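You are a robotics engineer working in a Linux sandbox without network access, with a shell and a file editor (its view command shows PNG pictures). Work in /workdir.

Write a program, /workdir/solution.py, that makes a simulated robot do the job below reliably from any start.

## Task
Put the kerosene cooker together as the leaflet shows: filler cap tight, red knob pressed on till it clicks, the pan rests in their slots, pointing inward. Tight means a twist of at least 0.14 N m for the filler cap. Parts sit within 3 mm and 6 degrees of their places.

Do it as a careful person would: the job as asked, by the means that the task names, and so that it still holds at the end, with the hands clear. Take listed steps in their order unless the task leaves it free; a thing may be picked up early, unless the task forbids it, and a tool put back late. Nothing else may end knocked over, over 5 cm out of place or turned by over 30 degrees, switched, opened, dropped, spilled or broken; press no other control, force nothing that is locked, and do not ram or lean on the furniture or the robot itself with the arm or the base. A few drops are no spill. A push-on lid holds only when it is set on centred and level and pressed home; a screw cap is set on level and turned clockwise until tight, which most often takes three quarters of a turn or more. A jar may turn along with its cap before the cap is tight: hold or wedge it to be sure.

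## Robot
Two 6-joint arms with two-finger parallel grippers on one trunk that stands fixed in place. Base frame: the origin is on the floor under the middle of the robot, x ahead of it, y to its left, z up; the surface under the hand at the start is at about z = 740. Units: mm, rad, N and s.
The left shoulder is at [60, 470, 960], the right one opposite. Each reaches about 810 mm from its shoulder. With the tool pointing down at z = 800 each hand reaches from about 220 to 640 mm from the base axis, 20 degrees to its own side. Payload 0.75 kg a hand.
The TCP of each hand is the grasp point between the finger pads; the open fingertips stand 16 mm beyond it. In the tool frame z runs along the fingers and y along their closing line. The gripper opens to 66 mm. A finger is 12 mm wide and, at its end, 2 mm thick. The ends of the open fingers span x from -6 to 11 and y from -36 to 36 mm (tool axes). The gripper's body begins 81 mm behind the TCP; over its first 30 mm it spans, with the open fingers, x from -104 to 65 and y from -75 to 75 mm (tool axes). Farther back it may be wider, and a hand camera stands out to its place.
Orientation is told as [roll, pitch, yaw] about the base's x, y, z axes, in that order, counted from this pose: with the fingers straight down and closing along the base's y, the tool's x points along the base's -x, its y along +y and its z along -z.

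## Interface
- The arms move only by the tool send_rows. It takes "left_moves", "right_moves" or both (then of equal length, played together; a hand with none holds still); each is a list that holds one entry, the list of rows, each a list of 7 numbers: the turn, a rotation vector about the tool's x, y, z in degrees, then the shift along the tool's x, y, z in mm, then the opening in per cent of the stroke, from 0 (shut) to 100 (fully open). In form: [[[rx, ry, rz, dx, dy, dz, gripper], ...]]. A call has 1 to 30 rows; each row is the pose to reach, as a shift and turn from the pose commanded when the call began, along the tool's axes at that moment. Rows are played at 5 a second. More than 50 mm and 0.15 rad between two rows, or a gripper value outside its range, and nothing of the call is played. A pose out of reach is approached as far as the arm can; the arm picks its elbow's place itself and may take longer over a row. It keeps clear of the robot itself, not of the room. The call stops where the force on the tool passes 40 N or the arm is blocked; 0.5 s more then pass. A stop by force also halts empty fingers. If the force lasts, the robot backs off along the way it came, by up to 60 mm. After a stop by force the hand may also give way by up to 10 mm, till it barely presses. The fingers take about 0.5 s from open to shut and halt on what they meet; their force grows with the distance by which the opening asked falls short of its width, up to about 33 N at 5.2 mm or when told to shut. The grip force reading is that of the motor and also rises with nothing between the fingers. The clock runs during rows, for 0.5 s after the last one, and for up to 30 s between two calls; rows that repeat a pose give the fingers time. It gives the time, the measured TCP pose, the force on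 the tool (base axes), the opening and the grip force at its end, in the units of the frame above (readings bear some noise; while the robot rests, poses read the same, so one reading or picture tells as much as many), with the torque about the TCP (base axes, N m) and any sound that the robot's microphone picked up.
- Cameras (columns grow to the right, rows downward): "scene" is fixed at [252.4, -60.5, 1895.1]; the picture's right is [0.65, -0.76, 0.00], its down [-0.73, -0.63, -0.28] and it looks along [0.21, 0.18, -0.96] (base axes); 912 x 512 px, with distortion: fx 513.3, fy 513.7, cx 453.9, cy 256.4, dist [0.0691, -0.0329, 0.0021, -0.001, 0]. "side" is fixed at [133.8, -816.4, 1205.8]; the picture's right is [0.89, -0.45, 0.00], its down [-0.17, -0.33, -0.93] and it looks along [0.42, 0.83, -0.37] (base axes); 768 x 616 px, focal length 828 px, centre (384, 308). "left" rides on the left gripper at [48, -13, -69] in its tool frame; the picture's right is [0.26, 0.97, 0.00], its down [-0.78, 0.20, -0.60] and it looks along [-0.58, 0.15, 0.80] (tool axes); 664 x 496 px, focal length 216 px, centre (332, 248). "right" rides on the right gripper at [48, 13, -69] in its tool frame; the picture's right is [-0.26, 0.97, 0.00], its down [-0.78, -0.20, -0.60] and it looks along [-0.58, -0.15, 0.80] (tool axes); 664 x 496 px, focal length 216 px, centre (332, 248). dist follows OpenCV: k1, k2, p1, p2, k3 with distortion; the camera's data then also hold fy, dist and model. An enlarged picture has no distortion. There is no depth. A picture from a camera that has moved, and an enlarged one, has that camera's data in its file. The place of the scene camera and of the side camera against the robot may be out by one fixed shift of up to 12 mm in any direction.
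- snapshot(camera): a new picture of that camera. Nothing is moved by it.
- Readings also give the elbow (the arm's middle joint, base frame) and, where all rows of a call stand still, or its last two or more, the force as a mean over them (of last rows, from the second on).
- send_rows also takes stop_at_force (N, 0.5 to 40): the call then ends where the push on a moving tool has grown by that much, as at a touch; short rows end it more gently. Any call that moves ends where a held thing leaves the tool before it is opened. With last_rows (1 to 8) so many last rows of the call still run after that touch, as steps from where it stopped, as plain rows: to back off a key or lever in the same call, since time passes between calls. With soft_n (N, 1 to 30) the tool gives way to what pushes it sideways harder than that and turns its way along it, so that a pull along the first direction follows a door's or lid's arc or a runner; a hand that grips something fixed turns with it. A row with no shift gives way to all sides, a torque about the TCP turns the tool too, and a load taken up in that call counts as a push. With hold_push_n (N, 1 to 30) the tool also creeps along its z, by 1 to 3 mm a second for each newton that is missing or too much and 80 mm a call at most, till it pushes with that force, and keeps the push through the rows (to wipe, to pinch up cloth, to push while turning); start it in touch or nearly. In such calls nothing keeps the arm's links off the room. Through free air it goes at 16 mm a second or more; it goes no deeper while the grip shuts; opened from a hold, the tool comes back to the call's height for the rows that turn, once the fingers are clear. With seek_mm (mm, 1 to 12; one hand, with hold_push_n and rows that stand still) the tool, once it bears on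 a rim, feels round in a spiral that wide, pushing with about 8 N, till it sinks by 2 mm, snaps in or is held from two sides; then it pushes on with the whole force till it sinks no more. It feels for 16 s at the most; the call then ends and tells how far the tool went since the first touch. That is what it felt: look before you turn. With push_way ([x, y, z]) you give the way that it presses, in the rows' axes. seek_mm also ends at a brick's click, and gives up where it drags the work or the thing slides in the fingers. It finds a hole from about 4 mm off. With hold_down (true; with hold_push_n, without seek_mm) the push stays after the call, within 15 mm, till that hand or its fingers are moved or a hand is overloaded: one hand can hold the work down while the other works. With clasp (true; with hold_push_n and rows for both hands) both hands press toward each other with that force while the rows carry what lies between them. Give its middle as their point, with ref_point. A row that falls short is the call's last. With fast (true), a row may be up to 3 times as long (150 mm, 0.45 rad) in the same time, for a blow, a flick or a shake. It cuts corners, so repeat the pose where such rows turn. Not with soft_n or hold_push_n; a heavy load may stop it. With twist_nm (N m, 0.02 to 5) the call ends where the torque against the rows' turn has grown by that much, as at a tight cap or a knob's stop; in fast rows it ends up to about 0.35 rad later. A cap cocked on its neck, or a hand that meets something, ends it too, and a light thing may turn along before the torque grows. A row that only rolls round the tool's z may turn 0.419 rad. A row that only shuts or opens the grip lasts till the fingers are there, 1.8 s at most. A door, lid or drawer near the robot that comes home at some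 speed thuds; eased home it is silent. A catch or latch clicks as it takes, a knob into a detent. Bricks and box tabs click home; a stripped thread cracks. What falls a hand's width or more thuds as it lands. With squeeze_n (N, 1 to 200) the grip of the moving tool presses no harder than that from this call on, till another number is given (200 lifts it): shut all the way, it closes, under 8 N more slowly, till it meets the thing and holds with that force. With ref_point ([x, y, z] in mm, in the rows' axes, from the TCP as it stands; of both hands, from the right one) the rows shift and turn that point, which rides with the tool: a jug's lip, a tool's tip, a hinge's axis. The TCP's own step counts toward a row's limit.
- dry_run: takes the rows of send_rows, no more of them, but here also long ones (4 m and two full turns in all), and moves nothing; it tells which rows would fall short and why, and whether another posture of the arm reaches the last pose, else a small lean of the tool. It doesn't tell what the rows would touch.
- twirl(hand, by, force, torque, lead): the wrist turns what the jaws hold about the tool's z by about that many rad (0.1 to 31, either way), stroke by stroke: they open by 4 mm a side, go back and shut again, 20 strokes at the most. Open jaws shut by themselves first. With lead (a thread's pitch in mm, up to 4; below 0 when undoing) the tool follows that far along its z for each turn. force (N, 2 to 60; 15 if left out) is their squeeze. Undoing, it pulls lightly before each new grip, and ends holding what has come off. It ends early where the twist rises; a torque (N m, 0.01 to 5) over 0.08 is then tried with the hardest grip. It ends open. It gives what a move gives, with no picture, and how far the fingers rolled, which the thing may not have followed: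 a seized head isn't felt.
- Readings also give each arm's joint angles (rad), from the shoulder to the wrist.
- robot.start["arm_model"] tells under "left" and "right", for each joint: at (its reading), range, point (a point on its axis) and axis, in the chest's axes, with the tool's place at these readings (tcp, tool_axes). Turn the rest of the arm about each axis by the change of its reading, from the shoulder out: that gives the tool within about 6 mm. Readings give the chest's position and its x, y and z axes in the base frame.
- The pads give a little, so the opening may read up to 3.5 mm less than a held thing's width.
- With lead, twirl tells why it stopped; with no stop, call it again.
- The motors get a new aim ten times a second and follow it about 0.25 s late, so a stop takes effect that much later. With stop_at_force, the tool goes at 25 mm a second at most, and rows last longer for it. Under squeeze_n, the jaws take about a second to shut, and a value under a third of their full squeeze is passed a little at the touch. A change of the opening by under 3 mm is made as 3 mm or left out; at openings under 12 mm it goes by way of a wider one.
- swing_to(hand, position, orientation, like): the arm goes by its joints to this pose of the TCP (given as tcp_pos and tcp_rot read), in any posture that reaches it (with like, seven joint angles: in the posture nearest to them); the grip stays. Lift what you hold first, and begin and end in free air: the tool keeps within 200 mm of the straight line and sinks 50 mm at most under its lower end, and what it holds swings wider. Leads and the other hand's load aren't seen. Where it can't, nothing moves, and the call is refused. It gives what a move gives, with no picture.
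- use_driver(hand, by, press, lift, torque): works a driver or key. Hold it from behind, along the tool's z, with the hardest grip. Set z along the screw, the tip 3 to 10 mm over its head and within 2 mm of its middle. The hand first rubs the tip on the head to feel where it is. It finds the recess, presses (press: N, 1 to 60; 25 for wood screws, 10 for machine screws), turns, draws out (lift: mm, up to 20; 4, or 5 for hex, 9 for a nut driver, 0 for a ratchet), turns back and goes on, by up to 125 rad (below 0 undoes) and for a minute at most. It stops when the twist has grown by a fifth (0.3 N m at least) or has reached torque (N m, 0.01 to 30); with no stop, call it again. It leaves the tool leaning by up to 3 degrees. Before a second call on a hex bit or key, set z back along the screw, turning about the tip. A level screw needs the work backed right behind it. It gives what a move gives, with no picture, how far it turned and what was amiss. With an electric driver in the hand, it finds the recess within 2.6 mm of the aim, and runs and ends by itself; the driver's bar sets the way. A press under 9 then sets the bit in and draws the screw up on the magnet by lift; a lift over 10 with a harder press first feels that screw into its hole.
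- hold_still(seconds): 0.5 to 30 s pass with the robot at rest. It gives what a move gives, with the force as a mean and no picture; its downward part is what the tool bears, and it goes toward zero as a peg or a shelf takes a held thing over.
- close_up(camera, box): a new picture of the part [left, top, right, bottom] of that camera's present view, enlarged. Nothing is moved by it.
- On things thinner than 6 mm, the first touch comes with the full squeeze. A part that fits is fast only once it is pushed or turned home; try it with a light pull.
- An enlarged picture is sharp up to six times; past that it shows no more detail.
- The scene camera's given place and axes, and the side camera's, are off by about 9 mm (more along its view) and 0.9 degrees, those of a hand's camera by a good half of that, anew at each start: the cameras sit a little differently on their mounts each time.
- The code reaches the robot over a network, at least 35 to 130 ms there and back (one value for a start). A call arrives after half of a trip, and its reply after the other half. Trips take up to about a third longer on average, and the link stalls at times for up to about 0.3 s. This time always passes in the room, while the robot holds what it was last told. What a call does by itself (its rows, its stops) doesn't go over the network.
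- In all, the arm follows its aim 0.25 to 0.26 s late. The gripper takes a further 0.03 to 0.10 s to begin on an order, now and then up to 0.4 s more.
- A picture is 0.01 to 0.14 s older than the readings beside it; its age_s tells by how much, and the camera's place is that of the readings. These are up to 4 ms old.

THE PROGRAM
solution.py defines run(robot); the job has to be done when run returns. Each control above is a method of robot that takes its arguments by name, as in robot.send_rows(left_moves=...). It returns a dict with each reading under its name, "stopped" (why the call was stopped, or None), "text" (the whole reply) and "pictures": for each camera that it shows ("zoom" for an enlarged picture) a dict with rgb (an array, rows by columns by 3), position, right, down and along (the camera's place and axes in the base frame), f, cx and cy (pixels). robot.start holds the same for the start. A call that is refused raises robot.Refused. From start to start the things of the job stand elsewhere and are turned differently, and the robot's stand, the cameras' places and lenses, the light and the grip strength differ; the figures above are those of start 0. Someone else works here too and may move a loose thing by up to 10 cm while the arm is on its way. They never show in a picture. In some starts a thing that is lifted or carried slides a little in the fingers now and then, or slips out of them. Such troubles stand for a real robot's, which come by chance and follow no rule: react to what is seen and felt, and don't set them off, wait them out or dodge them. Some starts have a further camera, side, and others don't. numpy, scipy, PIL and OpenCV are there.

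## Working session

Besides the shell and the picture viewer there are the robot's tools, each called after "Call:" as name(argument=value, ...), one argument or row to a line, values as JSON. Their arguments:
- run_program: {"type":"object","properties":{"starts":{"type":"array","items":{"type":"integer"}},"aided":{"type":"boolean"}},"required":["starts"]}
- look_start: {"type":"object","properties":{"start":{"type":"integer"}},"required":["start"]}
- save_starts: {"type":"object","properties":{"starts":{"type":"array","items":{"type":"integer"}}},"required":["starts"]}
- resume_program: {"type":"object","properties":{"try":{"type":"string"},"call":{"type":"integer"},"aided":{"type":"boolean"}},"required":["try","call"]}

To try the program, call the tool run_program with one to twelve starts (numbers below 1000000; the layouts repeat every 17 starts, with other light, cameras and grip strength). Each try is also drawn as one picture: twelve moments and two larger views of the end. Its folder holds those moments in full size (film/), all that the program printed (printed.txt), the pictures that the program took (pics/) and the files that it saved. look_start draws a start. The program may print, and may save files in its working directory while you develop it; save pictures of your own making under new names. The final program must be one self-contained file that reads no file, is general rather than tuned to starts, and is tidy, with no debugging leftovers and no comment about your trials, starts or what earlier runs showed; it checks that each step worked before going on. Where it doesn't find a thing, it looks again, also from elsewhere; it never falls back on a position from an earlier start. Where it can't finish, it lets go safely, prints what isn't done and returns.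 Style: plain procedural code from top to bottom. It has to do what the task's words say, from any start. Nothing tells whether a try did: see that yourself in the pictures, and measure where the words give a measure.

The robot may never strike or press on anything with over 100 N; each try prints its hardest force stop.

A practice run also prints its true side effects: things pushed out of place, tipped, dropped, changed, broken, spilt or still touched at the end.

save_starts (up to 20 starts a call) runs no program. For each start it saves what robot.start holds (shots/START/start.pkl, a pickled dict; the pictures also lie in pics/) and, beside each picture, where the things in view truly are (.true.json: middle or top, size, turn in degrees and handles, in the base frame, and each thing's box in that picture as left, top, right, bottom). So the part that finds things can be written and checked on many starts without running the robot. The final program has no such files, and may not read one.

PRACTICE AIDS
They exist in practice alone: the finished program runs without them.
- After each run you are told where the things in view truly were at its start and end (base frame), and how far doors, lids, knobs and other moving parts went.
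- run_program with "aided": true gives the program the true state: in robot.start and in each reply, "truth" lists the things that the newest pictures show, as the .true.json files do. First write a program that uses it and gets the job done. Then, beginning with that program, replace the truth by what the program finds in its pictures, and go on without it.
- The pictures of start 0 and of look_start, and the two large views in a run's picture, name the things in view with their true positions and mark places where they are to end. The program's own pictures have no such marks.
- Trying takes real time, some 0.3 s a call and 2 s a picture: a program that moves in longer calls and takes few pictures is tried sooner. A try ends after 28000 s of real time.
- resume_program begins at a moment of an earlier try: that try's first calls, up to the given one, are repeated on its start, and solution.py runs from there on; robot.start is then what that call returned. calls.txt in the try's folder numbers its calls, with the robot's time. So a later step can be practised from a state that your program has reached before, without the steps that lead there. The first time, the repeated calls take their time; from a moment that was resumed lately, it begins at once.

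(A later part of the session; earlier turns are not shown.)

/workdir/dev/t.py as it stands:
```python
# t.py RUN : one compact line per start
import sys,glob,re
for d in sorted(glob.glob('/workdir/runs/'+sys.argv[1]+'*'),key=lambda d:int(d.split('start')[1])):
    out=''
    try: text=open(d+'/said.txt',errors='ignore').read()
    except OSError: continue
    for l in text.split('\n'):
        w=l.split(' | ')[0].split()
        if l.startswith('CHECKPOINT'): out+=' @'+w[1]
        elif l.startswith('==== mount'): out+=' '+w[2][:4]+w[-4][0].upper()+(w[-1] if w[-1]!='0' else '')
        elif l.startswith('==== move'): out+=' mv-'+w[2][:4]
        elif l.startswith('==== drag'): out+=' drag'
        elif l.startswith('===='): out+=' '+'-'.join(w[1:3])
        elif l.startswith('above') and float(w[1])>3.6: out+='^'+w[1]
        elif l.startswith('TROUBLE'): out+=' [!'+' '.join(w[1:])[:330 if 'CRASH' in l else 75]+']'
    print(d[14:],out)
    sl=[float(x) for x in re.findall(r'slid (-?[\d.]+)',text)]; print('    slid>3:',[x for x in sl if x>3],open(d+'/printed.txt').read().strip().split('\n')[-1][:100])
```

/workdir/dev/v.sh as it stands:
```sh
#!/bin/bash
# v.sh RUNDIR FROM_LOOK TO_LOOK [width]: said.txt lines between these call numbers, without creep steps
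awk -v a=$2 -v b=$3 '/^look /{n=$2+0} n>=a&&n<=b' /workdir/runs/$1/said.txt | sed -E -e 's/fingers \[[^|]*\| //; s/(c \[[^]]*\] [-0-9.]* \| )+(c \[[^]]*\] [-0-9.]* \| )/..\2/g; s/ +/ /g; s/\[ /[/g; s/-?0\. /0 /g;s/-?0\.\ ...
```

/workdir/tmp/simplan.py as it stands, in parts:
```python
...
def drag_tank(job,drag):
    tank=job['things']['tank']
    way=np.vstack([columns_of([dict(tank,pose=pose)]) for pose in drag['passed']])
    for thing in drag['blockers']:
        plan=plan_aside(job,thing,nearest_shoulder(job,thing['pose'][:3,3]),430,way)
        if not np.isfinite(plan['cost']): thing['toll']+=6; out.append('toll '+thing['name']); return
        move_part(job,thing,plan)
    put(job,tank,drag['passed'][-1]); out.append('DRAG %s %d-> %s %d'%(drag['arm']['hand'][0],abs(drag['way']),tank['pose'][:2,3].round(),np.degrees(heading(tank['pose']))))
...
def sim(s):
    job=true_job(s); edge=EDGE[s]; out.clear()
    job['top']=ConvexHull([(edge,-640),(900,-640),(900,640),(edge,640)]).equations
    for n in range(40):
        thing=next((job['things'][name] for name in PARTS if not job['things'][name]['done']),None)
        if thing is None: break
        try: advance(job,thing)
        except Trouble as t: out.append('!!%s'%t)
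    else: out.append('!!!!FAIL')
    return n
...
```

```bash
cd /workdir && cat dev/lab.py | head -40 && sed -i "s/nearest_shoulder(job,thing\['pose'\]\[:3,3\])/nearest_arm(job,thing['pose'][:3,3])['shoulder']/" tmp/simplan.py && sed -i "s/^out=\[\]/out=[]\ndef inspect(job,thing): pass/" tmp/simplan.py && sed -i "s/job=true_job(s); edge=EDGE\[s\]/job=true_job(s); job['caution']=0; edge=EDGE[s]/" tmp/simplan.py && (timeout 500 python3 tmp/simplan.py 0 1 2 3 4 5 6 7 8 > tmp/sp1.txt 2>&1 & timeout 500 python3 tmp/simplan.py 9 10 11 12 13 14 15 16 > tmp/sp2.txt 2>&1; wait; cat tmp/sp1.txt tmp/sp2.txt | cut -c1-600)
```

```text
import sys,glob,json,pickle,time,os
SRC='/workdir/src/'
for _f in sorted(glob.glob(SRC+'[a-y]_*.py')): exec(compile(open(_f).read(),_f,'exec'),globals())
np.set_printoptions(suppress=True,precision=2,linewidth=200)
def loadpic(f):
    c=json.load(open(f[:-4]+'.json')); c['rgb']=cv2.imread(f)[:,:,::-1].copy(); p=picture_of(c); p['rgb']=c['rgb']; p['file']=f; return p
def loadrun(d):
    log=pickle.load(open(d+'/log.pkl','rb')); fs=sorted(f for f in glob.glob(d+'/pics/*.png') if not f.split('/')[-1].startswith('000')); fs.sort(key=lambda f:int(f.split('/')[-1].split('_')[0])); k=max(len(fs)-sum(len(e['pics']) for e in log),0)
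    for e in log:
        for cam in e['pics']:
            e['file']=fs[k]; k+=1
    return log
def readT(r,h): return frame(Rotation.from_euler('xyz',r[h+'_tcp_rot']).as_matrix()@np.diag([-1.,1,-1]),r[h+'_tcp_pos'])
KINDS=[('tank','tank'),('cap','cap'),('knob','knob'),('narrow','narrow sleeve'),('spreader','spreader'),('wide','wide sleeve'),('drum','drum'),('ring','ring'),('rest','rest')]
def kind_of(name):
    for a,b in KINDS:
        if a in name: return b
def truthT(t):
    T=on_table(t['centre'][0],t['centre'][1],np.radians(t['yaw']))
    return T@shift(-14.5) if 'tank' in t['name'] else T
def draw(p,bodies,others=(),k=1,im=None,col=(0,255,255),gamma=.65):
    if im is None: im=cv2.resize(((rgb_of(p)[:,:,::-1]/255.)**gamma*255).astype(np.uint8),None,fx=k,fy=k,interpolation=cv2.INTER_CUBIC)
    m=edge_marks(p,bodies,others,1500)
    for u,c in zip(pixels(p,m['points']),m['contrast']): cv2.circle(im,(int((u[0]*k-.5)*16),int((u[1]*k-.5)*16)),10,col if norm(c)>.25 else (255,128,0),-1,cv2.LINE_AA,4)
    return im
def truth_of(s):
    t=json.load(open(glob.glob(f'/workdir/shots/{s%17}/pics/*scene.true.json')[0])); t=t if isinstance(t,list) else t['things']
    return [(kind_of(x['name']),truthT(x)) for x in t if abs(x['centre'][1])<640 and kind_of(x['name']) and 'leaflet' not in x['name']]
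def loadmosaic(d):
    m=pickle.load(open(d+'/mosaic.pkl','rb')); m['light']=tint_of(cv2.imread(d+'/mosaic.png')[:,:,::-1].astype(np.float32)/180); m['blurred']={}; m['shading']=1; m['view']=inv(m['pose']); m['fingers']=[]; sp=pixels(m,moved(m['view'],table_grid()[40:-40,15:-40])); m['white']=np.percentile(sample(m,sp,2)[in_view(m,sp)],60,axis=0); m['edges']=sharp_edges(m); return m
def rgb_of(p): L=p['light']; return np.clip((np.exp((L+L.mean(-1,keepdims=True))/2)-.1)*180,0,255)
def say(*a): pass
def remember(*a): pass
def new_job0(s=0):
    st=pickle.load(open(f'/workdir/shots/{s%17}/start.pkl','rb'))
    return {'scene':None,'caution':0,'false finds':[],'heard':'','arms':{h:new_arm(st,h) for h in HANDS},'things':{n:new_thing(n) for n in ('tank',)+PARTS}}
def true_job(s):
    job=new_job0(s); i=0
    for k,T in truth_of(s):
        if k=='rest': i+=1
0 steps 14 39s mv wide sleeve r16 | mv rest 2 l0 | DRAG l 99-> [463.  77.] 2 | mv knob r0 | DRAG r 190-> [427. -76.] 38 | DRAG r 100-> [ 373. -157.] 30 | cap r0 3.3 | knob r8 2.7 | narr r0 0.7 | spre r40 5.7 | wide r0 0.8 | drum r32 5.8 | mv rest 3 l0 | DRAG l 279-> [371. 106.] 0 | ring l0 1.1 | rest l0 1.2 | rest l0 1.6 | rest l8 2.1
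1 steps 13 3s DRAG l 100-> [382. -44.] -152 | DRAG r 70-> [386. -79.] -131 | cap r0 2.5 | knob r0 1.9 | narr r0 0.5 | spre r0 1.2 | wide r32 3.4 | drum r24 4.1 | mv rest 1 l0 | DRAG l 129-> [384.  48.] -121 | ring l0 1.1 | rest l0 1.6 | rest l8 3.1 | rest l24 3.5
2 steps 14 7s DRAG r 100-> [ 515. -126.] -107 | cap r0 2.1 | knob r16 2.8 | narr r8 1.8 | spre r16 2.9 | wide r16 2.4 | drum r16 3.5 | DRAG r 70-> [ 476. -182.] -101 | DRAG r 70-> [ 434. -137.] -89 | mv rest 1 l0 | mv rest 2 l0 | DRAG l 250-> [429.  96.] -118 | ring l0 1.3 | rest l0 1.3 | rest l0 2.7 | rest l16 6.2
3 steps 14 6s DRAG r 40-> [463. -77.] -82 | mv cap r16 | cap r0 2.0 | knob r32 4.0 | narr r8 1.6 | spre r8 2.4 | wide r16 2.2 | drum r0 3.2 | DRAG l 70-> [420. -21.] -82 | mv rest 1 l0 | DRAG l 100-> [380.  67.] -90 | ring l0 1.3 | rest l0 1.3 | rest l0 2.0 | rest l24 4.0
4 steps 13 1s DRAG r 70-> [423.  65.] -106 | DRAG r 70-> [373.  16.] -106 | cap r0 3.7 | knob r0 2.0 | narr r16 1.9 | spre r16 2.5 | wide r16 2.8 | drum r16 3.7 | DRAG l 40-> [379.  50.] -113 | ring l0 1.1 | rest l0 1.7 | rest l8 3.3 | rest l24 3.3
5 steps 13 2s DRAG r 69-> [515. -26.] -85 | DRAG r 69-> [475. -80.] -91 | cap r0 3.2 | knob r0 1.4 | narr r8 1.7 | spre r16 2.4 | wide r16 2.6 | drum r24 4.0 | mv rest 2 l0 | DRAG l 190-> [383.  86.] -91 | ring l0 1.1 | rest l8 2.0 | rest l0 1.8 | rest l8 3.1
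6 steps 13 6s DRAG r 100-> [ 403. -171.] 65 | cap r0 2.3 | knob r8 2.9 | narr r48 6.4 | spre r16 3.1 | wide r0 0.9 | drum r0 2.4 | DRAG r 99-> [ 371. -101.] 43 | mv rest 1 l0 | mv rest 2 l0 | DRAG l 190-> [373.  56.] 7 | ring l0 1.1 | rest l0 1.2 | rest l0 2.1 | rest l16 5.5
7 steps 12 4s DRAG r 40-> [466. -87.] -89 | cap r0 2.8 | knob r0 1.3 | narr r48 5.8 | spre r16 2.6 | wide r16 2.2 | drum r0 3.0 | mv rest 1 l0 | mv rest 2 l0 | DRAG l 160-> [384.  50.] -89 | ring l0 1.3 | rest l0 1.4 | rest l0 1.4 | rest l24 5.4
8 steps 13 6s DRAG r 100-> [ 405. -137.] -156 | cap r0 2.0 | knob r0 1.1 | narr r0 0.6 | spre r0 1.2 | wide r32 3.6 | drum r0 2.3 | DRAG r 69-> [370. -99.] -173 | mv rest 1 l0 | DRAG l 190-> [360.  35.] 141 | ring l0 1.3 | rest l0 1.2 | rest l0 3.3 | rest l24 6.7
9 steps 13 4s mv rest 2 r0 | DRAG l 130-> [413.  -4.] -152 | DRAG r 99-> [353. -52.] -130 | cap r0 2.3 | knob r0 1.2 | narr r0 0.6 | spre r0 1.6 | wide r0 1.3 | drum r0 2.4 | DRAG l 69-> [338.   8.] -118 | ring l0 1.1 | rest l0 1.6 | rest r0 1.2 | rest l0 3.1
10 steps 12 4s mv narrow sleeve r0 | DRAG r 189-> [379. -31.] -30 | cap r0 2.2 | knob r0 2.3 | narr r8 1.0 | spre r8 1.8 | wide r24 3.2 | drum r0 2.5 | mv rest 2 l0 | DRAG l 130-> [386.  86.] -10 | ring l0 1.1 | rest l0 1.6 | rest l0 2.1 | rest l8 2.6
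11 steps 13 6s DRAG r 40-> [412. -30.] -93 | cap r0 2.1 | knob r0 1.3 | narr r8 1.3 | spre r8 2.5 | wide r16 2.1 | drum r24 4.0 | DRAG l 99-> [388.  64.] -101 | ring l0 1.1 | rest l0 1.8 | rest r48 6.3 | rest l24 3.5
12 steps 13 5s DRAG r 70-> [481. -25.] -82 | DRAG r 70-> [468. -92.] -76 | cap r0 2.2 | knob r16 2.8 | narr r8 1.2 | spre r8 2.3 | wide r16 2.3 | drum r0 3.0 | mv rest 2 r0 | DRAG l 160-> [390.  44.] -87 | ring l0 1.2 | rest l0 1.8 | rest r40 6.3 | rest l0 1.6
13 steps 18 17s mv narrow sleeve r0 | mv wide sleeve r0 | DRAG l 160-> [399.  61.] 124 | DRAG r 100-> [381. -13.] 146 | mv cap r0 | mv knob r0 | DRAG r 70-> [388. -64.] 163 | mv knob r0 | DRAG r 70-> [ 397. -125.] 175 | DRAG r 39-> [ 378. -136.] -173 | cap r0 2.8 | knob r0 1.4 | narr r0 0.6 | spre r24 3.6 | wide r0 0.8 | drum r24 4.1 | DRAG r 100-> [374. -75.] 159 | DRAG l 189-> [386.  82.] 123 | ring l0 1.1 | rest l32 6.6 | rest l0 2.2 | rest l16 2.7
14 steps 12 2s DRAG l 130-> [337. -48.] -152 | cap r0 2.6 | knob r40 4.9 | narr r0 1.2 | spre r0 1.3 | wide r0 1.0 | drum r0 2.3 | DRAG l 99-> [347.  41.] -136 | ring l0 1.1 | rest l0 1.8 | rest l0 3.4 | rest l16 3.1
15 steps 11 4s cap r0 2.0 | knob r16 2.5 | narr r16 1.8 | spre r16 2.8 | wide r32 3.8 | drum r16 3.7 | mv rest 1 l0 | mv rest 2 l16 | DRAG l 100-> [370.  67.] -88 | ring l0 1.2 | rest l0 1.4 | rest l0 1.3 | rest l8 3.7
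16 steps 18 24s mv cap r0 | mv spreader r0 | mv wide sleeve r0 | DRAG r 219-> [ 429. -204.] 20 | cap r0 2.2 | knob r8 3.1 | narr r16 2.2 | spre r0 1.4 | wide r0 0.8 | drum r0 2.3 | DRAG r 40-> [ 431. -170.] 13 | DRAG r 40-> [ 422. -131.] 13 | toll ring | mv rest 1 l0 | DRAG l 100-> [420. -34.] 5 | mv rest 3 l0 | DRAG l 70-> [400.  31.] 11 | ring l0 1.4 | rest l0 1.3 | rest l24 4.8 | mv rest 3 l0 | rest l48 6.7
```

Call:
run_program(
  starts=[34,36,37,39,40,43,44,45,46,47,48,50],
  aided=true,
)

```text
start 34: the program ran to its end; ended at 1027 s after 888 calls; force stops 0; side effects: none; picture: runs/036_start34/film.png
truly, at the start (base frame, mm): kerosene cooker tank middle [543.0, 134.0, 829.0], turned -13.0 degrees; narrow flame sleeve middle [411.0, -340.0, 777.0], turned -26.0 degrees; flame spreader middle [727.0, -225.0, 752.0], turned -47.0 degrees; wide flame sleeve middle [490.0, -57.0, 775.0], turned -86.0 degrees; heat drum middle [643.0, -96.0, 780.0], turned -105.0 degrees; cooker top ring middle [567.0, 431.0, 749.0], turned 104.0 degrees; pan rest middle [377.0, 454.0, 757.0], turned 131.0 degrees; pan rest middle [330.0, 83.0, 757.0], turned -164.0 degrees; pan rest middle [308.0, 182.0, 757.0], turned -25.0 degrees; filler cap middle [596.0, -240.0, 749.0], turned -21.0 degrees; wick lever knob middle [386.0, -156.0, 751.0], turned -19.0 degrees
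truly, at the end (base frame, mm): kerosene cooker tank middle [385.0, 15.0, 828.0], turned -73.0 degrees; narrow flame sleeve middle [381.0, 29.0, 856.0], turned 35.0 degrees; flame spreader middle [380.0, 29.0, 899.0], turned -16.0 degrees; wide flame sleeve middle [382.0, 29.0, 854.0], turned -130.0 degrees; heat drum middle [380.0, 28.0, 859.0], turned -107.0 degrees; cooker top ring middle [380.0, 29.0, 914.0], turned 47.0 degrees; pan rest middle [394.0, 87.0, 926.0], turned 77.0 degrees; pan rest middle [324.0, 12.0, 926.0], turned -163.0 degrees; pan rest middle [423.0, -11.0, 926.0], turned -43.0 degrees; filler cap middle [297.0, 3.0, 821.0], turned 11.0 degrees; wick lever knob middle [420.0, -101.0, 813.0], turned 27.0 degrees

start 36: the program ran to its end; ended at 869 s after 774 calls; force stops 0; side effects: none; picture: runs/036_start36/film.png
truly, at the start (base frame, mm): kerosene cooker tank middle [589.0, -80.0, 829.0], turned -99.0 degrees; narrow flame sleeve middle [358.0, -175.0, 777.0], turned -80.0 degrees; flame spreader middle [534.0, -314.0, 752.0], turned -152.0 degrees; wide flame sleeve middle [589.0, -397.0, 775.0], turned -160.0 degrees; heat drum middle [658.0, -515.0, 780.0], turned -156.0 degrees; cooker top ring middle [588.0, 298.0, 749.0], turned 88.0 degrees; pan rest middle [456.0, 108.0, 757.0], turned 138.0 degrees; pan rest middle [376.0, 206.0, 757.0], turned 101.0 degrees; pan rest middle [435.0, 282.0, 757.0], turned 99.0 degrees; filler cap middle [360.0, -277.0, 749.0], turned 148.0 degrees; wick lever knob middle [645.0, -298.0, 751.0], turned 44.0 degrees
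truly, at the end (base frame, mm): kerosene cooker tank middle [397.0, 81.0, 828.0], turned -133.0 degrees; narrow flame sleeve middle [407.0, 91.0, 856.0], turned -108.0 degrees; flame spreader middle [407.0, 90.0, 899.0], turned 167.0 degrees; wide flame sleeve middle [407.0, 90.0, 854.0], turned -158.0 degrees; heat drum middle [406.0, 90.0, 859.0], turned -170.0 degrees; cooker top ring middle [407.0, 90.0, 914.0], turned 108.0 degrees; pan rest middle [394.0, 32.0, 926.0], turned -102.0 degrees; pan rest middle [463.0, 109.0, 926.0], turned 18.0 degrees; pan rest middle [363.0, 129.0, 926.0], turned 138.0 degrees; filler cap middle [343.0, 151.0, 821.0], turned 108.0 degrees; wick lever knob middle [315.0, -7.0, 813.0], turned 46.0 degrees

start 37: the program ran to its end; ended at 985 s after 874 calls; force stops 0; side effects: none; picture: runs/036_start37/film.png
truly, at the start (base frame, mm): kerosene cooker tank middle [485.0, -58.0, 829.0], turned -79.0 degrees; narrow flame sleeve middle [354.0, -252.0, 777.0], turned -172.0 degrees; flame spreader middle [371.0, -374.0, 752.0], turned 170.0 degrees; wide flame sleeve middle [475.0, -436.0, 775.0], turned 162.0 degrees; heat drum middle [495.0, -310.0, 780.0], turned 77.0 degrees; cooker top ring middle [595.0, 270.0, 749.0], turned -91.0 degrees; pan rest middle [298.0, 170.0, 757.0], turned -120.0 degrees; pan rest middle [397.0, 246.0, 757.0], turned -91.0 degrees; pan rest middle [469.0, 213.0, 757.0], turned -91.0 degrees; filler cap middle [666.0, -364.0, 749.0], turned -85.0 degrees; wick lever knob middle [657.0, -172.0, 751.0], turned 86.0 degrees
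truly, at the end (base frame, mm): kerosene cooker tank middle [369.0, 42.0, 828.0], turned -89.0 degrees; narrow flame sleeve middle [368.0, 56.0, 856.0], turned -125.0 degrees; flame spreader middle [368.0, 55.0, 899.0], turned -159.0 degrees; wide flame sleeve middle [369.0, 56.0, 854.0], turned 132.0 degrees; heat drum middle [368.0, 55.0, 859.0], turned 4.0 degrees; cooker top ring middle [369.0, 57.0, 914.0], turned -89.0 degrees; pan rest middle [398.0, 110.0, 926.0], turned 61.0 degrees; pan rest middle [309.0, 56.0, 926.0], turned -179.0 degrees; pan rest middle [399.0, 8.0, 926.0], turned -58.0 degrees; filler cap middle [280.0, 55.0, 821.0], turned 36.0 degrees; wick lever knob middle [371.0, -79.0, 813.0], turned 88.0 degrees
Setback with the cap: the tank is not where it was.
Setback with the rest 2: the rest 2 does not go down.

start 39: the program ran to its end; ended at 1067 s after 847 calls; force stops 0; side effects: none; picture: runs/036_start39/film.png
truly, at the start (base frame, mm): kerosene cooker tank middle [546.0, 23.0, 829.0], turned -85.0 degrees; narrow flame sleeve middle [389.0, -278.0, 777.0], turned -77.0 degrees; flame spreader middle [581.0, -359.0, 752.0], turned -12.0 degrees; wide flame sleeve middle [326.0, 4.0, 775.0], turned 166.0 degrees; heat drum middle [628.0, -191.0, 780.0], turned 3.0 degrees; cooker top ring middle [508.0, 410.0, 749.0], turned -113.0 degrees; pan rest middle [588.0, 229.0, 757.0], turned 153.0 degrees; pan rest middle [318.0, 175.0, 757.0], turned 118.0 degrees; pan rest middle [344.0, 380.0, 757.0], turned -52.0 degrees; filler cap middle [370.0, -195.0, 749.0], turned -148.0 degrees; wick lever knob middle [564.0, -298.0, 751.0], turned 23.0 degrees
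truly, at the end (base frame, mm): kerosene cooker tank middle [342.0, 50.0, 829.0], turned -108.0 degrees; narrow flame sleeve middle [346.0, 63.0, 857.0], turned -94.0 degrees; flame spreader middle [346.0, 62.0, 899.0], turned -15.0 degrees; wide flame sleeve middle [346.0, 63.0, 854.0], turned -172.0 degrees; heat drum middle [346.0, 64.0, 859.0], turned 0.0 degrees; cooker top ring middle [504.0, 174.0, 775.0], turned -136.0 degrees; pan rest middle [593.0, 230.0, 757.0], turned 146.0 degrees; pan rest middle [451.0, 229.0, 759.0], turned 141.0 degrees; pan rest middle [344.0, 380.0, 757.0], turned -52.0 degrees; filler cap middle [262.0, 91.0, 821.0], turned -168.0 degrees; wick lever knob middle [305.0, -65.0, 813.0], turned 7.0 degrees; cooker leaflet middle [802.0, 421.0, 873.0], turned -90.0 degrees
Setback with the cap: the cap slides in the fingers.
Setback with the wide sleeve: the right arm stopped: stopped in row 4 (right hand): the held thing left the tool; the commanded pose is now the measured one.
Setback with the ring: the left arm stopped: stopped in row 12 (left hand): the held thing left the tool; the commanded pose is now the measured one.
Setback with the ring: the ring is not where it was.
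Setback with the ring: the ring is not where it was.
Setback with the ring: the ring is not where it was.
Setback with the ring: the ring is not where it was.

start 40: the program ran to its end; ended at 1161 s after 976 calls; force stops 0; side effects: none; picture: runs/036_start40/film.png
truly, at the start (base frame, mm): kerosene cooker tank middle [421.0, -82.0, 829.0], turned 88.0 degrees; narrow flame sleeve middle [709.0, -133.0, 777.0], turned 76.0 degrees; flame spreader middle [624.0, -251.0, 752.0], turned 89.0 degrees; wide flame sleeve middle [566.0, -498.0, 775.0], turned 82.0 degrees; heat drum middle [505.0, -327.0, 780.0], turned 5.0 degrees; cooker top ring middle [534.0, 265.0, 749.0], turned -39.0 degrees; pan rest middle [315.0, 196.0, 757.0], turned 71.0 degrees; pan rest middle [382.0, 93.0, 757.0], turned 147.0 degrees; pan rest middle [354.0, 416.0, 757.0], turned 13.0 degrees; filler cap middle [339.0, -321.0, 749.0], turned -173.0 degrees; wick lever knob middle [613.0, -330.0, 751.0], turned 39.0 degrees
truly, at the end (base frame, mm): kerosene cooker tank middle [396.0, 38.0, 828.0], turned 27.0 degrees; narrow flame sleeve middle [383.0, 32.0, 856.0], turned 60.0 degrees; flame spreader middle [384.0, 33.0, 899.0], turned -154.0 degrees; wide flame sleeve middle [383.0, 31.0, 854.0], turned 79.0 degrees; heat drum middle [383.0, 31.0, 859.0], turned -28.0 degrees; cooker top ring middle [384.0, 30.0, 914.0], turned 28.0 degrees; pan rest middle [410.0, -21.0, 926.0], turned -62.0 degrees; pan rest middle [415.0, 80.0, 926.0], turned 58.0 degrees; pan rest middle [326.0, 33.0, 926.0], turned 179.0 degrees; filler cap middle [423.0, -47.0, 821.0], turned -173.0 degrees; wick lever knob middle [504.0, 93.0, 813.0], turned 7.0 degrees
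Setback with the narrow sleeve: the narrow sleeve slides in the fingers.
Setback with the rest 1: the left arm stopped: stopped in row 4 (left hand): the held thing left the tool; the commanded pose is now the measured one.

start 43: the program ran to its end; ended at 859 s after 697 calls; force stops 0; side effects: none; picture: runs/036_start43/film.png
truly, at the start (base frame, mm): kerosene cooker tank middle [498.0, 18.0, 829.0], turned 180.0 degrees; narrow flame sleeve middle [451.0, -384.0, 777.0], turned 65.0 degrees; flame spreader middle [283.0, -325.0, 752.0], turned 25.0 degrees; wide flame sleeve middle [552.0, -369.0, 775.0], turned -12.0 degrees; heat drum middle [441.0, -233.0, 780.0], turned -52.0 degrees; cooker top ring middle [487.0, 333.0, 749.0], turned -120.0 degrees; pan rest middle [281.0, 302.0, 757.0], turned -23.0 degrees; pan rest middle [318.0, -92.0, 757.0], turned -82.0 degrees; pan rest middle [283.0, 183.0, 757.0], turned 155.0 degrees; filler cap middle [341.0, -232.0, 749.0], turned -176.0 degrees; wick lever knob middle [374.0, -365.0, 751.0], turned -138.0 degrees
truly, at the end (base frame, mm): kerosene cooker tank middle [345.0, -15.0, 828.0], turned -127.0 degrees; narrow flame sleeve middle [354.0, -4.0, 856.0], turned -12.0 degrees; flame spreader middle [354.0, -3.0, 899.0], turned 48.0 degrees; wide flame sleeve middle [354.0, -4.0, 854.0], turned 27.0 degrees; heat drum middle [354.0, -4.0, 859.0], turned -88.0 degrees; cooker top ring middle [353.0, -3.0, 914.0], turned 113.0 degrees; pan rest middle [306.0, 32.0, 926.0], turned 143.0 degrees; pan rest middle [345.0, -61.0, 926.0], turned -97.0 degrees; pan rest middle [407.0, 20.0, 926.0], turned 24.0 degrees; filler cap middle [283.0, 49.0, 821.0], turned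 -104.0 degrees; wick lever knob middle [273.0, -112.0, 813.0], turned -100.0 degrees

start 44: the program ran to its end; ended at 803 s after 680 calls; force stops 0; side effects: none; picture: runs/036_start44/film.png
truly, at the start (base frame, mm): kerosene cooker tank middle [549.0, -51.0, 829.0], turned 6.0 degrees; narrow flame sleeve middle [363.0, -176.0, 777.0], turned -68.0 degrees; flame spreader middle [320.0, -256.0, 752.0], turned 38.0 degrees; wide flame sleeve middle [671.0, -297.0, 775.0], turned 20.0 degrees; heat drum middle [548.0, -284.0, 780.0], turned 59.0 degrees; cooker top ring middle [586.0, 287.0, 749.0], turned -86.0 degrees; pan rest middle [386.0, 299.0, 757.0], turned -55.0 degrees; pan rest middle [306.0, 179.0, 757.0], turned -129.0 degrees; pan rest middle [364.0, 369.0, 757.0], turned 155.0 degrees; filler cap middle [448.0, -298.0, 749.0], turned 8.0 degrees; wick lever knob middle [346.0, -394.0, 751.0], turned 7.0 degrees
truly, at the end (base frame, mm): kerosene cooker tank middle [385.0, 6.0, 828.0], turned -75.0 degrees; narrow flame sleeve middle [381.0, 20.0, 856.0], turned -115.0 degrees; flame spreader middle [381.0, 21.0, 899.0], turned -83.0 degrees; wide flame sleeve middle [380.0, 19.0, 854.0], turned 49.0 degrees; heat drum middle [380.0, 19.0, 859.0], turned 44.0 degrees; cooker top ring middle [380.0, 19.0, 914.0], turned -74.0 degrees; pan rest middle [422.0, -21.0, 926.0], turned -44.0 degrees; pan rest middle [394.0, 76.0, 926.0], turned 77.0 degrees; pan rest middle [323.0, 2.0, 926.0], turned -164.0 degrees; filler cap middle [296.0, -4.0, 821.0], turned 102.0 degrees; wick lever knob middle [417.0, -111.0, 813.0], turned 96.0 degrees

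start 45: the program ran to its end; ended at 811 s after 686 calls; force stops 0; side effects: none; picture: runs/036_start45/film.png
truly, at the start (base frame, mm): kerosene cooker tank middle [437.0, -16.0, 829.0], turned -90.0 degrees; narrow flame sleeve middle [555.0, -491.0, 777.0], turned -27.0 degrees; flame spreader middle [361.0, -246.0, 752.0], turned 126.0 degrees; wide flame sleeve middle [452.0, -308.0, 775.0], turned -176.0 degrees; heat drum middle [669.0, -270.0, 780.0], turned 174.0 degrees; cooker top ring middle [565.0, 311.0, 749.0], turned 70.0 degrees; pan rest middle [404.0, 273.0, 757.0], turned -57.0 degrees; pan rest middle [617.0, -16.0, 757.0], turned 50.0 degrees; pan rest middle [319.0, 250.0, 757.0], turned 15.0 degrees; filler cap middle [579.0, -338.0, 749.0], turned -170.0 degrees; wick lever knob middle [522.0, -274.0, 751.0], turned -99.0 degrees
truly, at the end (base frame, mm): kerosene cooker tank middle [363.0, 36.0, 828.0], turned -92.0 degrees; narrow flame sleeve middle [364.0, 50.0, 856.0], turned 30.0 degrees; flame spreader middle [364.0, 49.0, 899.0], turned 139.0 degrees; wide flame sleeve middle [364.0, 50.0, 854.0], turned -163.0 degrees; heat drum middle [364.0, 50.0, 859.0], turned -142.0 degrees; cooker top ring middle [363.0, 49.0, 914.0], turned 29.0 degrees; pan rest middle [304.0, 50.0, 926.0], turned 179.0 degrees; pan rest middle [391.0, -2.0, 926.0], turned -62.0 degrees; pan rest middle [394.0, 99.0, 926.0], turned 59.0 degrees; filler cap middle [276.0, 53.0, 821.0], turned -97.0 degrees; wick lever knob middle [359.0, -85.0, 813.0], turned -42.0 degrees

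start 46: the program ran to its end; ended at 934 s after 849 calls; force stops 0; side effects: none; picture: runs/036_start46/film.png
truly, at the start (base frame, mm): kerosene cooker tank middle [477.0, 12.0, 829.0], turned -99.0 degrees; narrow flame sleeve middle [386.0, -427.0, 777.0], turned 152.0 degrees; flame spreader middle [333.0, -342.0, 752.0], turned 50.0 degrees; wide flame sleeve middle [392.0, -255.0, 775.0], turned 118.0 degrees; heat drum middle [589.0, -283.0, 780.0], turned -60.0 degrees; cooker top ring middle [584.0, 312.0, 749.0], turned -85.0 degrees; pan rest middle [342.0, 219.0, 757.0], turned 76.0 degrees; pan rest middle [310.0, -11.0, 757.0], turned 105.0 degrees; pan rest middle [406.0, 420.0, 757.0], turned 104.0 degrees; filler cap middle [476.0, -319.0, 749.0], turned 70.0 degrees; wick lever knob middle [651.0, -392.0, 751.0], turned 156.0 degrees
truly, at the end (base frame, mm): kerosene cooker tank middle [364.0, 30.0, 828.0], turned -104.0 degrees; narrow flame sleeve middle [368.0, 43.0, 856.0], turned -164.0 degrees; flame spreader middle [368.0, 42.0, 899.0], turned 6.0 degrees; wide flame sleeve middle [368.0, 43.0, 854.0], turned 102.0 degrees; heat drum middle [368.0, 43.0, 859.0], turned -89.0 degrees; cooker top ring middle [368.0, 42.0, 914.0], turned -103.0 degrees; pan rest middle [409.0, 87.0, 926.0], turned 47.0 degrees; pan rest middle [386.0, -15.0, 926.0], turned -73.0 degrees; pan rest middle [312.0, 55.0, 926.0], turned 167.0 degrees; filler cap middle [282.0, 65.0, 821.0], turned 150.0 degrees; wick lever knob middle [336.0, -87.0, 813.0], turned 156.0 degrees
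Setback with the wide sleeve: the wide sleeve slides in the fingers.

start 47: the program ran to its end; ended at 1199 s after 1041 calls; force stops 0; side effects: none; picture: runs/036_start47/film.png
truly, at the start (base frame, mm): kerosene cooker tank middle [420.0, 163.0, 829.0], turned 79.0 degrees; narrow flame sleeve middle [368.0, -84.0, 777.0], turned -107.0 degrees; flame spreader middle [657.0, -241.0, 752.0], turned 122.0 degrees; wide flame sleeve middle [451.0, -77.0, 775.0], turned 102.0 degrees; heat drum middle [590.0, -115.0, 780.0], turned -35.0 degrees; cooker top ring middle [560.0, 487.0, 749.0], turned 88.0 degrees; pan rest middle [634.0, 147.0, 757.0], turned 88.0 degrees; pan rest middle [606.0, 343.0, 757.0], turned -127.0 degrees; pan rest middle [312.0, 421.0, 757.0], turned -166.0 degrees; filler cap middle [345.0, -198.0, 749.0], turned 136.0 degrees; wick lever knob middle [417.0, -162.0, 751.0], turned -47.0 degrees
truly, at the end (base frame, mm): kerosene cooker tank middle [337.0, 54.0, 828.0], turned -133.0 degrees; narrow flame sleeve middle [347.0, 64.0, 856.0], turned -46.0 degrees; flame spreader middle [346.0, 63.0, 899.0], turned 145.0 degrees; wide flame sleeve middle [347.0, 64.0, 854.0], turned 119.0 degrees; heat drum middle [347.0, 64.0, 859.0], turned -2.0 degrees; cooker top ring middle [347.0, 64.0, 914.0], turned -13.0 degrees; pan rest middle [334.0, 7.0, 926.0], turned -103.0 degrees; pan rest middle [403.0, 81.0, 926.0], turned 17.0 degrees; pan rest middle [304.0, 104.0, 926.0], turned 137.0 degrees; filler cap middle [283.0, 125.0, 821.0], turned -130.0 degrees; wick lever knob middle [254.0, -34.0, 813.0], turned -89.0 degrees
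Setback with the cap: the cap slides in the fingers.
Setback with the spreader: the right arm stopped: stopped in row 4 (right hand): the held thing left the tool; the commanded pose is now the measured one.
Setback with the drum: the drum slides in the fingers.

start 48: the program ran to its end; ended at 875 s after 761 calls; force stops 0; side effects: none; picture: runs/036_start48/film.png
truly, at the start (base frame, mm): kerosene cooker tank middle [422.0, -26.0, 829.0], turned -180.0 degrees; narrow flame sleeve middle [273.0, -341.0, 777.0], turned 112.0 degrees; flame spreader middle [471.0, -209.0, 752.0], turned -64.0 degrees; wide flame sleeve middle [387.0, -489.0, 775.0], turned -79.0 degrees; heat drum middle [524.0, -352.0, 780.0], turned 70.0 degrees; cooker top ring middle [490.0, 227.0, 749.0], turned 92.0 degrees; pan rest middle [306.0, 378.0, 757.0], turned 77.0 degrees; pan rest middle [255.0, 205.0, 757.0], turned 8.0 degrees; pan rest middle [337.0, 241.0, 757.0], turned -128.0 degrees; filler cap middle [373.0, -349.0, 749.0], turned -168.0 degrees; wick lever knob middle [672.0, -135.0, 751.0], turned -112.0 degrees
truly, at the end (base frame, mm): kerosene cooker tank middle [326.0, 33.0, 828.0], turned -123.0 degrees; narrow flame sleeve middle [334.0, 45.0, 856.0], turned 139.0 degrees; flame spreader middle [335.0, 44.0, 899.0], turned 9.0 degrees; wide flame sleeve middle [334.0, 44.0, 854.0], turned -7.0 degrees; heat drum middle [334.0, 44.0, 859.0], turned 143.0 degrees; cooker top ring middle [333.0, 45.0, 914.0], turned 117.0 degrees; pan rest middle [285.0, 76.0, 926.0], turned 147.0 degrees; pan rest middle [329.0, -14.0, 926.0], turned -93.0 degrees; pan rest middle [385.0, 71.0, 926.0], turned 26.0 degrees; filler cap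 middle [260.0, 93.0, 821.0], turned -152.0 degrees; wick lever knob middle [261.0, -69.0, 813.0], turned -10.0 degrees
Setback with the cap: the tank is not where it was.

start 50: the program ran to its end; ended at 1193 s after 1070 calls; force stops 0; side effects: none; picture: runs/036_start50/film.png
truly, at the start (base frame, mm): kerosene cooker tank middle [579.0, -34.0, 829.0], turned 7.0 degrees; narrow flame sleeve middle [622.0, -263.0, 777.0], turned -111.0 degrees; flame spreader middle [504.0, -255.0, 752.0], turned -142.0 degrees; wide flame sleeve middle [403.0, -254.0, 775.0], turned -74.0 degrees; heat drum middle [585.0, -467.0, 780.0], turned 106.0 degrees; cooker top ring middle [541.0, 220.0, 749.0], turned -89.0 degrees; pan rest middle [372.0, 81.0, 757.0], turned 40.0 degrees; pan rest middle [539.0, 386.0, 757.0], turned 178.0 degrees; pan rest middle [394.0, 175.0, 757.0], turned 9.0 degrees; filler cap middle [383.0, -76.0, 749.0], turned 54.0 degrees; wick lever knob middle [379.0, -403.0, 751.0], turned -107.0 degrees
truly, at the end (base frame, mm): kerosene cooker tank middle [402.0, 21.0, 828.0], turned -13.0 degrees; narrow flame sleeve middle [388.0, 24.0, 856.0], turned 11.0 degrees; flame spreader middle [388.0, 24.0, 899.0], turned -157.0 degrees; wide flame sleeve middle [388.0, 24.0, 854.0], turned -88.0 degrees; heat drum middle [388.0, 23.0, 859.0], turned 60.0 degrees; cooker top ring middle [388.0, 24.0, 914.0], turned -13.0 degrees; pan rest middle [445.0, 42.0, 926.0], turned 18.0 degrees; pan rest middle [375.0, -33.0, 926.0], turned -102.0 degrees; pan rest middle [345.0, 63.0, 926.0], turned 137.0 degrees; filler cap middle [368.0, -61.0, 821.0], turned -91.0 degrees; wick lever knob middle [520.0, -6.0,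 813.0], turned 163.0 degrees
```

```bash
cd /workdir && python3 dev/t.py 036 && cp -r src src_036
```

```text
036_start34  @0 @22 mv-rest mv-rest drag @127 mv-rest drag @195 mv-wide mv-rest drag @293 capR @426 knobR @476 narrR16 @533 spreR40 @573 wideR24 @627 drumR32 @667 ringL @722 restR16 @769 restL @819 restL24
    slid>3: [] 
036_start36  @0 @35 drag @59 capR @185 knobR16 @235 narrR16 @276 spreR16 @312 wideR24 @352 drumR16 @400 drag @425 drag @457 mv-rest mv-rest drag @576 ringL @623 restL16 @669 restL8 @711 restL16
    slid>3: [] 
036_start37  @0 @28 drag [!34 the tank is not where it was] @34 @44 drag @75 mv-cap @106 capR @235 knobR32 @296 narrR8 @340 spreR8 @370 wideR16 @409 drumR @449 mv-rest drag @523 ringL @571 restL @612 restL^10.4^17.2^10.4^19.0^17.7 [!716 the rest 2 does not go down] @716 mv-rest @756 restL @804 restL24
    slid>3: [] Setback with the rest 2: the rest 2 does not go down.
036_start39  @0 @24 drag @44 drag @61 drag @80 capR [!92 the cap slides in the fingers] @92 mv-cap @119 capR @253 drag @271 knobR @328 narrR8 @382 spreR8 @422 wideR8 [!434 the right arm stopped: stopped in row 4 (right hand): the held thing le] @434 @451 wideR8 @513 drumR24 @558 mv-rest drag @649 ringL [!666 the left arm stopped: stopped in row 12 (left hand): the held thing lef] @666 @726 ringL [!730 the ring is not where it was] @730 @765 ringL [!769 the ring is not where it was] @769 @804 ringL [!808 the ring is not where it was] @808 @843 ringL [!847 the ring is not where it was]
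    slid>3: [9.1] Setback with the ring: the ring is not where it was.
036_start40  @0 @32 drag @52 capR @201 knobR16 @257 narrR48 [!277 the narrow sleeve slides in the fingers] @277 mv-narr @312 narrR16 @358 spreR8 @401 wideR @445 drumR @484 mv-rest drag @569 drag @596 drag @614 ringL @657 restL [!674 the left arm stopped: stopped in row 4 (left hand): the held thing left] @674 @698 mv-rest @735 mv-rest @774 restL @822 restL @870 mv-rest @909 restL24
    slid>3: [19.9] Setback with the rest 1: the left arm stopped: stopped in row 4 (left hand): the held thing left the
036_start43  @0 @24 mv-rest drag @93 drag @123 capR @248 knobR @299 narrR @341 spreR @378 wideR8 @421 drumR @466 drag @492 ringL @534 restL8 @580 restR @628 restL32
    slid>3: [] 
036_start44  @0 @29 drag @73 capR @207 knobR @260 narrR8 @306 spreR16 @344 wideR24 @395 drumR16 @441 drag @468 ringL @517 restL8 @565 restL @610 restL24
    slid>3: [] 
036_start45  @0 @35 drag @55 capR @182 knobR @235 narrR8 @284 spreR8 @324 wideR16 @373 drumR24 @420 drag @450 ringL @490 restL @532 @541 mv-rest @573 restR16 @616 restL
    slid>3: [] 
036_start46  @0 @34 mv-rest drag @105 capR @236 knobR16 @300 knobR @355 narrR8 @398 spreR8 @438 wideR16 [!455 the wide sleeve slides in the fingers] @455 mv-wide @486 wideR16 @543 drumR @586 drag @616 ringL @657 restL @704 restL^14.1 @777 restL32
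    slid>3: [4.4] Setback with the wide sleeve: the wide sleeve slides in the fingers.
036_start47  @0 @26 mv-narr mv-wide drag @120 drag @154 @154 drag @183 mv-cap mv-knob drag @270 capR [!286 the cap slides in the fingers] @286 mv-cap @310 capR @436 knobR @487 narrR @527 spreR24 [!540 the right arm stopped: stopped in row 4 (right hand): the held thing le] @540 @556 spreR24 @599 wideR @649 drumR24 [!666 the drum slides in the fingers] @666 mv-drum @706 drumR @751 drag @789 ringL @834 restL @882 restL @934 mv-rest @974 restL16
    slid>3: [5.1, 18.6] Setback with the drum: the drum slides in the fingers.
036_start48  @0 @36 drag [!43 the tank is not where it was] @43 @54 drag @81 drag @118 capR @259 knobR40 @314 narrR @360 spreR @393 wideR @435 drumR @480 drag @518 ringL @564 ringL @604 restL @651 restL @693 restL16
    slid>3: [] Setback with the cap: the tank is not where it was.
036_start50  @0 @36 mv-cap mv-spre mv-wide drag @168 capR @295 knobR8^5.4 @396 knobR32 @458 narrR16 @502 spreR @541 wideR @579 drumR @624 drag @645 drag @670 drag @703 mv-rest drag @776 @776 mv-rest drag @846 ringL @893 restL @934 restL24^16.4 @997 restL16
    slid>3: [] 
```

View /workdir/runs/036_start39/film.png

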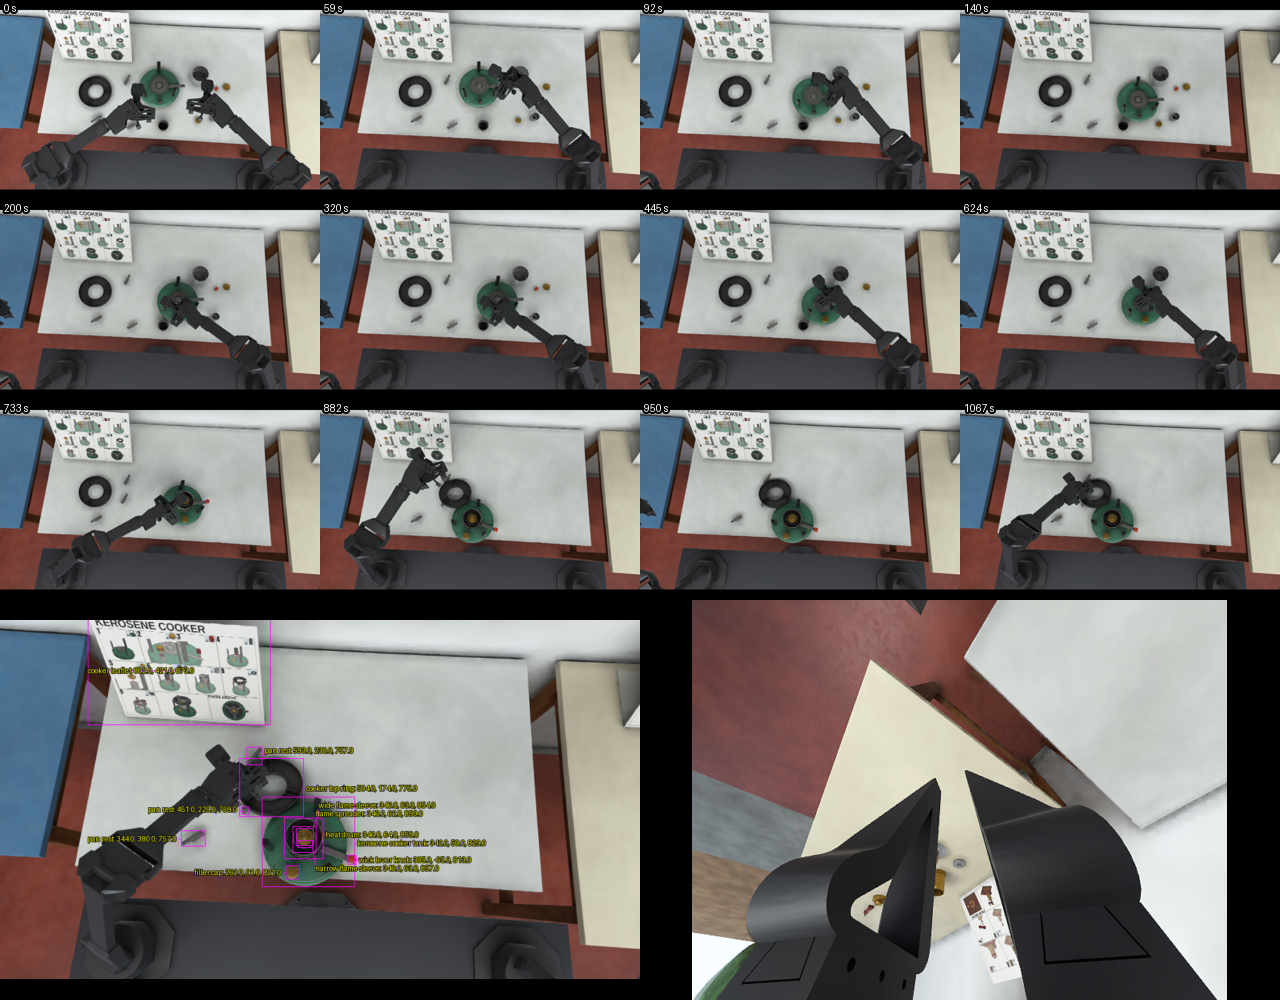

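```bash
cd /workdir && dev/v.sh 036_start37 612 720 260 | head -90
```

```text
look 612 | tank 9 0.48 2102 [0 0 0 -0.1 -0.1 0 ] | ring 1 0.71 3289 [0.1 0 -0.3 0.2 0.7 -0.1] | measure 0.82 335 [-0.5 1.1 0 0.6 -0.3 0.5] | 
SEATED rest 1 1.0 [-0.5 1.1 0 0.6 -0.3 0.5] | 
CHECKPOINT 612 | 
look 615 | tank 10 0.56 1174 [0.2 -0.2 0 0.5 -0.9 -1.3] | 
look 618 | tank 10 0.54 1403 [0 -0.1 0.1 -0.4 1.6 -0.3] | 
INSPECT rest 2 rest 0.83 [0 0 1.2 1.3 -0.5 -0.5] [('rest', 0, 150), ('rest', 11, 137), ('rest', 1, 134), ('rest', 2, 123)] | 
==== mount rest 2 left 1.7 tilt 0 | 
look 621 | tank 10 0.58 900 [-0.1 0 0.4 -0.3 -0.6 1. ] | rest 2 1 0.75 331 [0 0 0.2 -0.8 0.2 0.2] | 
look 623 | tank 10 0.53 836 [-0.2 0.3 0 -0.7 0 0.6] | rest 2 1 0.73 382 [0 0 0.4 -0.5 0.6 0 ] | miss [-1.3 1.9 -0.5] 0.8 | 
look 626 | tank 10 0.55 571 [0.1 0.2 -0.1 -0.1 -1.1 1.1] | rest 2 1 0.66 442 [0.1 0 0.1 -0.5 1.9 -0.6] | miss [0.1 1.4 1.1] 0.4 | width 9.0 | 
look 629 | grip 0.77 [-3. 0.1 0.2 1.4 -0.9 1.9] | tank 10 0.49 742 [-0.1 0.2 0 -0.1 0.7 -0.1] | 
look 631 | grip 0.76 [-0.1 0 0 0 0 0 ] | tank 10 0.61 817 [-0.1 -0.2 0.1 0 -0.8 -0.6] | slid 1.0 | 
look 633 | grip 0.76 [0 -0.1 0 0 0 0 ] | tank 10 0.66 809 [0 -0.3 -0.1 0.8 -1.1 -0.2] | slid 1.1 | 
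look 635 | grip 0.76 [0.1 0.1 -0.5 0.2 -0.1 0 ] | tank 8 0.63 787 [0 0.1 -0.1 -0.2 -0.2 -0.1] | ring 2 0.80 1516 [0 0 0 0.7 -1.2 0.2] | 
look 638 | grip 0.72 [0 0.4 -0.1 0.3 -0.1 0.1] | tank 8 0.76 751 [-0.1 0.1 0 0.2 0.4 -0.1] | ring 2 0.84 1344 [0 -0.1 0.1 0.3 -0.1 0.3] | miss [-0.2 -0.3 1.3] 0.6 | ..c [0.6 0.5 -10.9] 8.0 | 
look 649 | grip 0.72 [0 0.1 0.1 0 0 0 ] | tank 8 0.76 830 [0 0 0 -0.2 0.2 -0.5] | ring 2 0.78 1206 [0 -0.2 -0.2 -0.2 -0.6 -0.1] | 
above 10.4 [([397.0, 108.0, 926.0], 62.0, 0, [909.0, 944.0]), ([311.0, 53.0, 927.0], -178.0, 3, [909.0, 945.0]), ([469.0, 213.0, 757.0], -91.0, 0, [740.0, 775.0])] | 
look 652 | grip 0.84 [0.3 0.1 0.2 0.2 -0.1 0 ] | tank 8 0.73 706 [0.1 0.1 0.1 -0.2 -0.3 -0.1] | ring 2 0.82 1392 [0.1 -0.1 0.3 0.1 1.5 0 ] | miss [0.7 0.6 1.8] 0.6 | ..c [-0.8 0 -16.7] 7.3 | 
look 665 | grip 0.82 [0.1 0.1 0.1 0 0 -0.1] | tank 8 0.78 740 [0 0.1 -0.1 -0.1 0.2 -0.1] | ring 2 0.84 1395 [0 -0.1 0.2 0.1 0.1 0.4] | 
above 17.2 [([398.0, 109.0, 926.0], 62.0, 0, [909.0, 944.0]), ([314.0, 55.0, 934.0], -178.0, 3, [915.0, 952.0]), ([469.0, 213.0, 757.0], -91.0, 0, [740.0, 775.0])] | 
look 668 | grip 0.81 [0 0 0 0 0 -0.1] | tank 8 0.68 807 [0 0.1 -0.1 0.2 0.3 -0.2] | ring 2 0.84 1285 [0 -0.1 0.2 0 0.3 -0.1] | miss [0.1 -0.7 1.5] 0.3 | ..c [-0.2 0.9 -10.4] 7.9 | 
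look 686 | grip 0.83 [-0.1 0 0.1 0 0 0 ] | tank 8 0.75 807 [0.1 0.1 0 -0.1 0.1 -0.3] | ring 2 0.75 1213 [0 -0.1 0.1 0.2 0 0.3] | 
above 10.4 [([397.0, 109.0, 928.0], 61.0, 1, [910.0, 945.0]), ([311.0, 55.0, 927.0], -178.0, 3, [908.0, 945.0]), ([469.0, 213.0, 757.0], -91.0, 0, [740.0, 775.0])] | 
look 688 | grip 0.83 [-0.1 0 0.1 0 0 0 ] | tank 8 0.74 716 [0 0.1 -0.1 0 0 -0.4] | ring 2 0.85 1385 [0 -0.1 0.2 -0.2 0.5 -0.2] | miss [0.3 -0.3 2.4] 0.2 | ..c [-0.6 0.8 -18.6] 7.0 | 
look 700 | grip 0.80 [0.1 0.2 -0.1 0.2 -0.1 0 ] | tank 8 0.74 697 [0 0.1 -0.1 -0.2 0 0.1] | ring 2 0.82 1358 [-0.1 -0.1 0.3 0.2 0.2 0.4] | 
above 19.0 [([398.0, 109.0, 927.0], 61.0, 0, [909.0, 944.0]), ([313.0, 54.0, 935.0], -178.0, 3, [917.0, 953.0]), ([469.0, 213.0, 757.0], -91.0, 0, [740.0, 775.0])] | 
look 702 | grip 0.77 [0.1 0.1 -0.2 0 -0.1 -0.1] | tank 8 0.62 705 [0 0 0 0.3 0.1 -0.2] | ring 2 0.85 1487 [0 -0.1 0.1 -0.2 0 -0.3] | miss [-1. 0.9 0.8] 0.4 | ..c [-0.7 0.6 -16.8] 8.2 | 
look 716 | grip 0.79 [0 0.1 0 0 0 -0.1] | tank 8 0.57 732 [0 0.1 0 -0.1 0.3 0.2] | ring 2 0.81 1435 [-0.1 0 0 -0.1 -0.2 0.5] | 
above 17.7 [([398.0, 109.0, 926.0], 61.0, 0, [909.0, 944.0]), ([314.0, 57.0, 934.0], -179.0, 3, [915.0, 952.0]), ([469.0, 213.0, 757.0], -91.0, 0, [740.0, 775.0])] | 
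TROUBLE 716 the rest 2 does not go down | 
CHECKPOINT 716 | 
==== move rest 2 rest left [320 246.] 3.0 lean 0 tilt 3 | 
look 719 | grip 0.76 [-0.3 -0.3 0.3 -0.2 0.1 0 ] | tank 10 0.34 417 [0.2 -0.1 0.2 -0.1 -2.1 -1.1] | 
```

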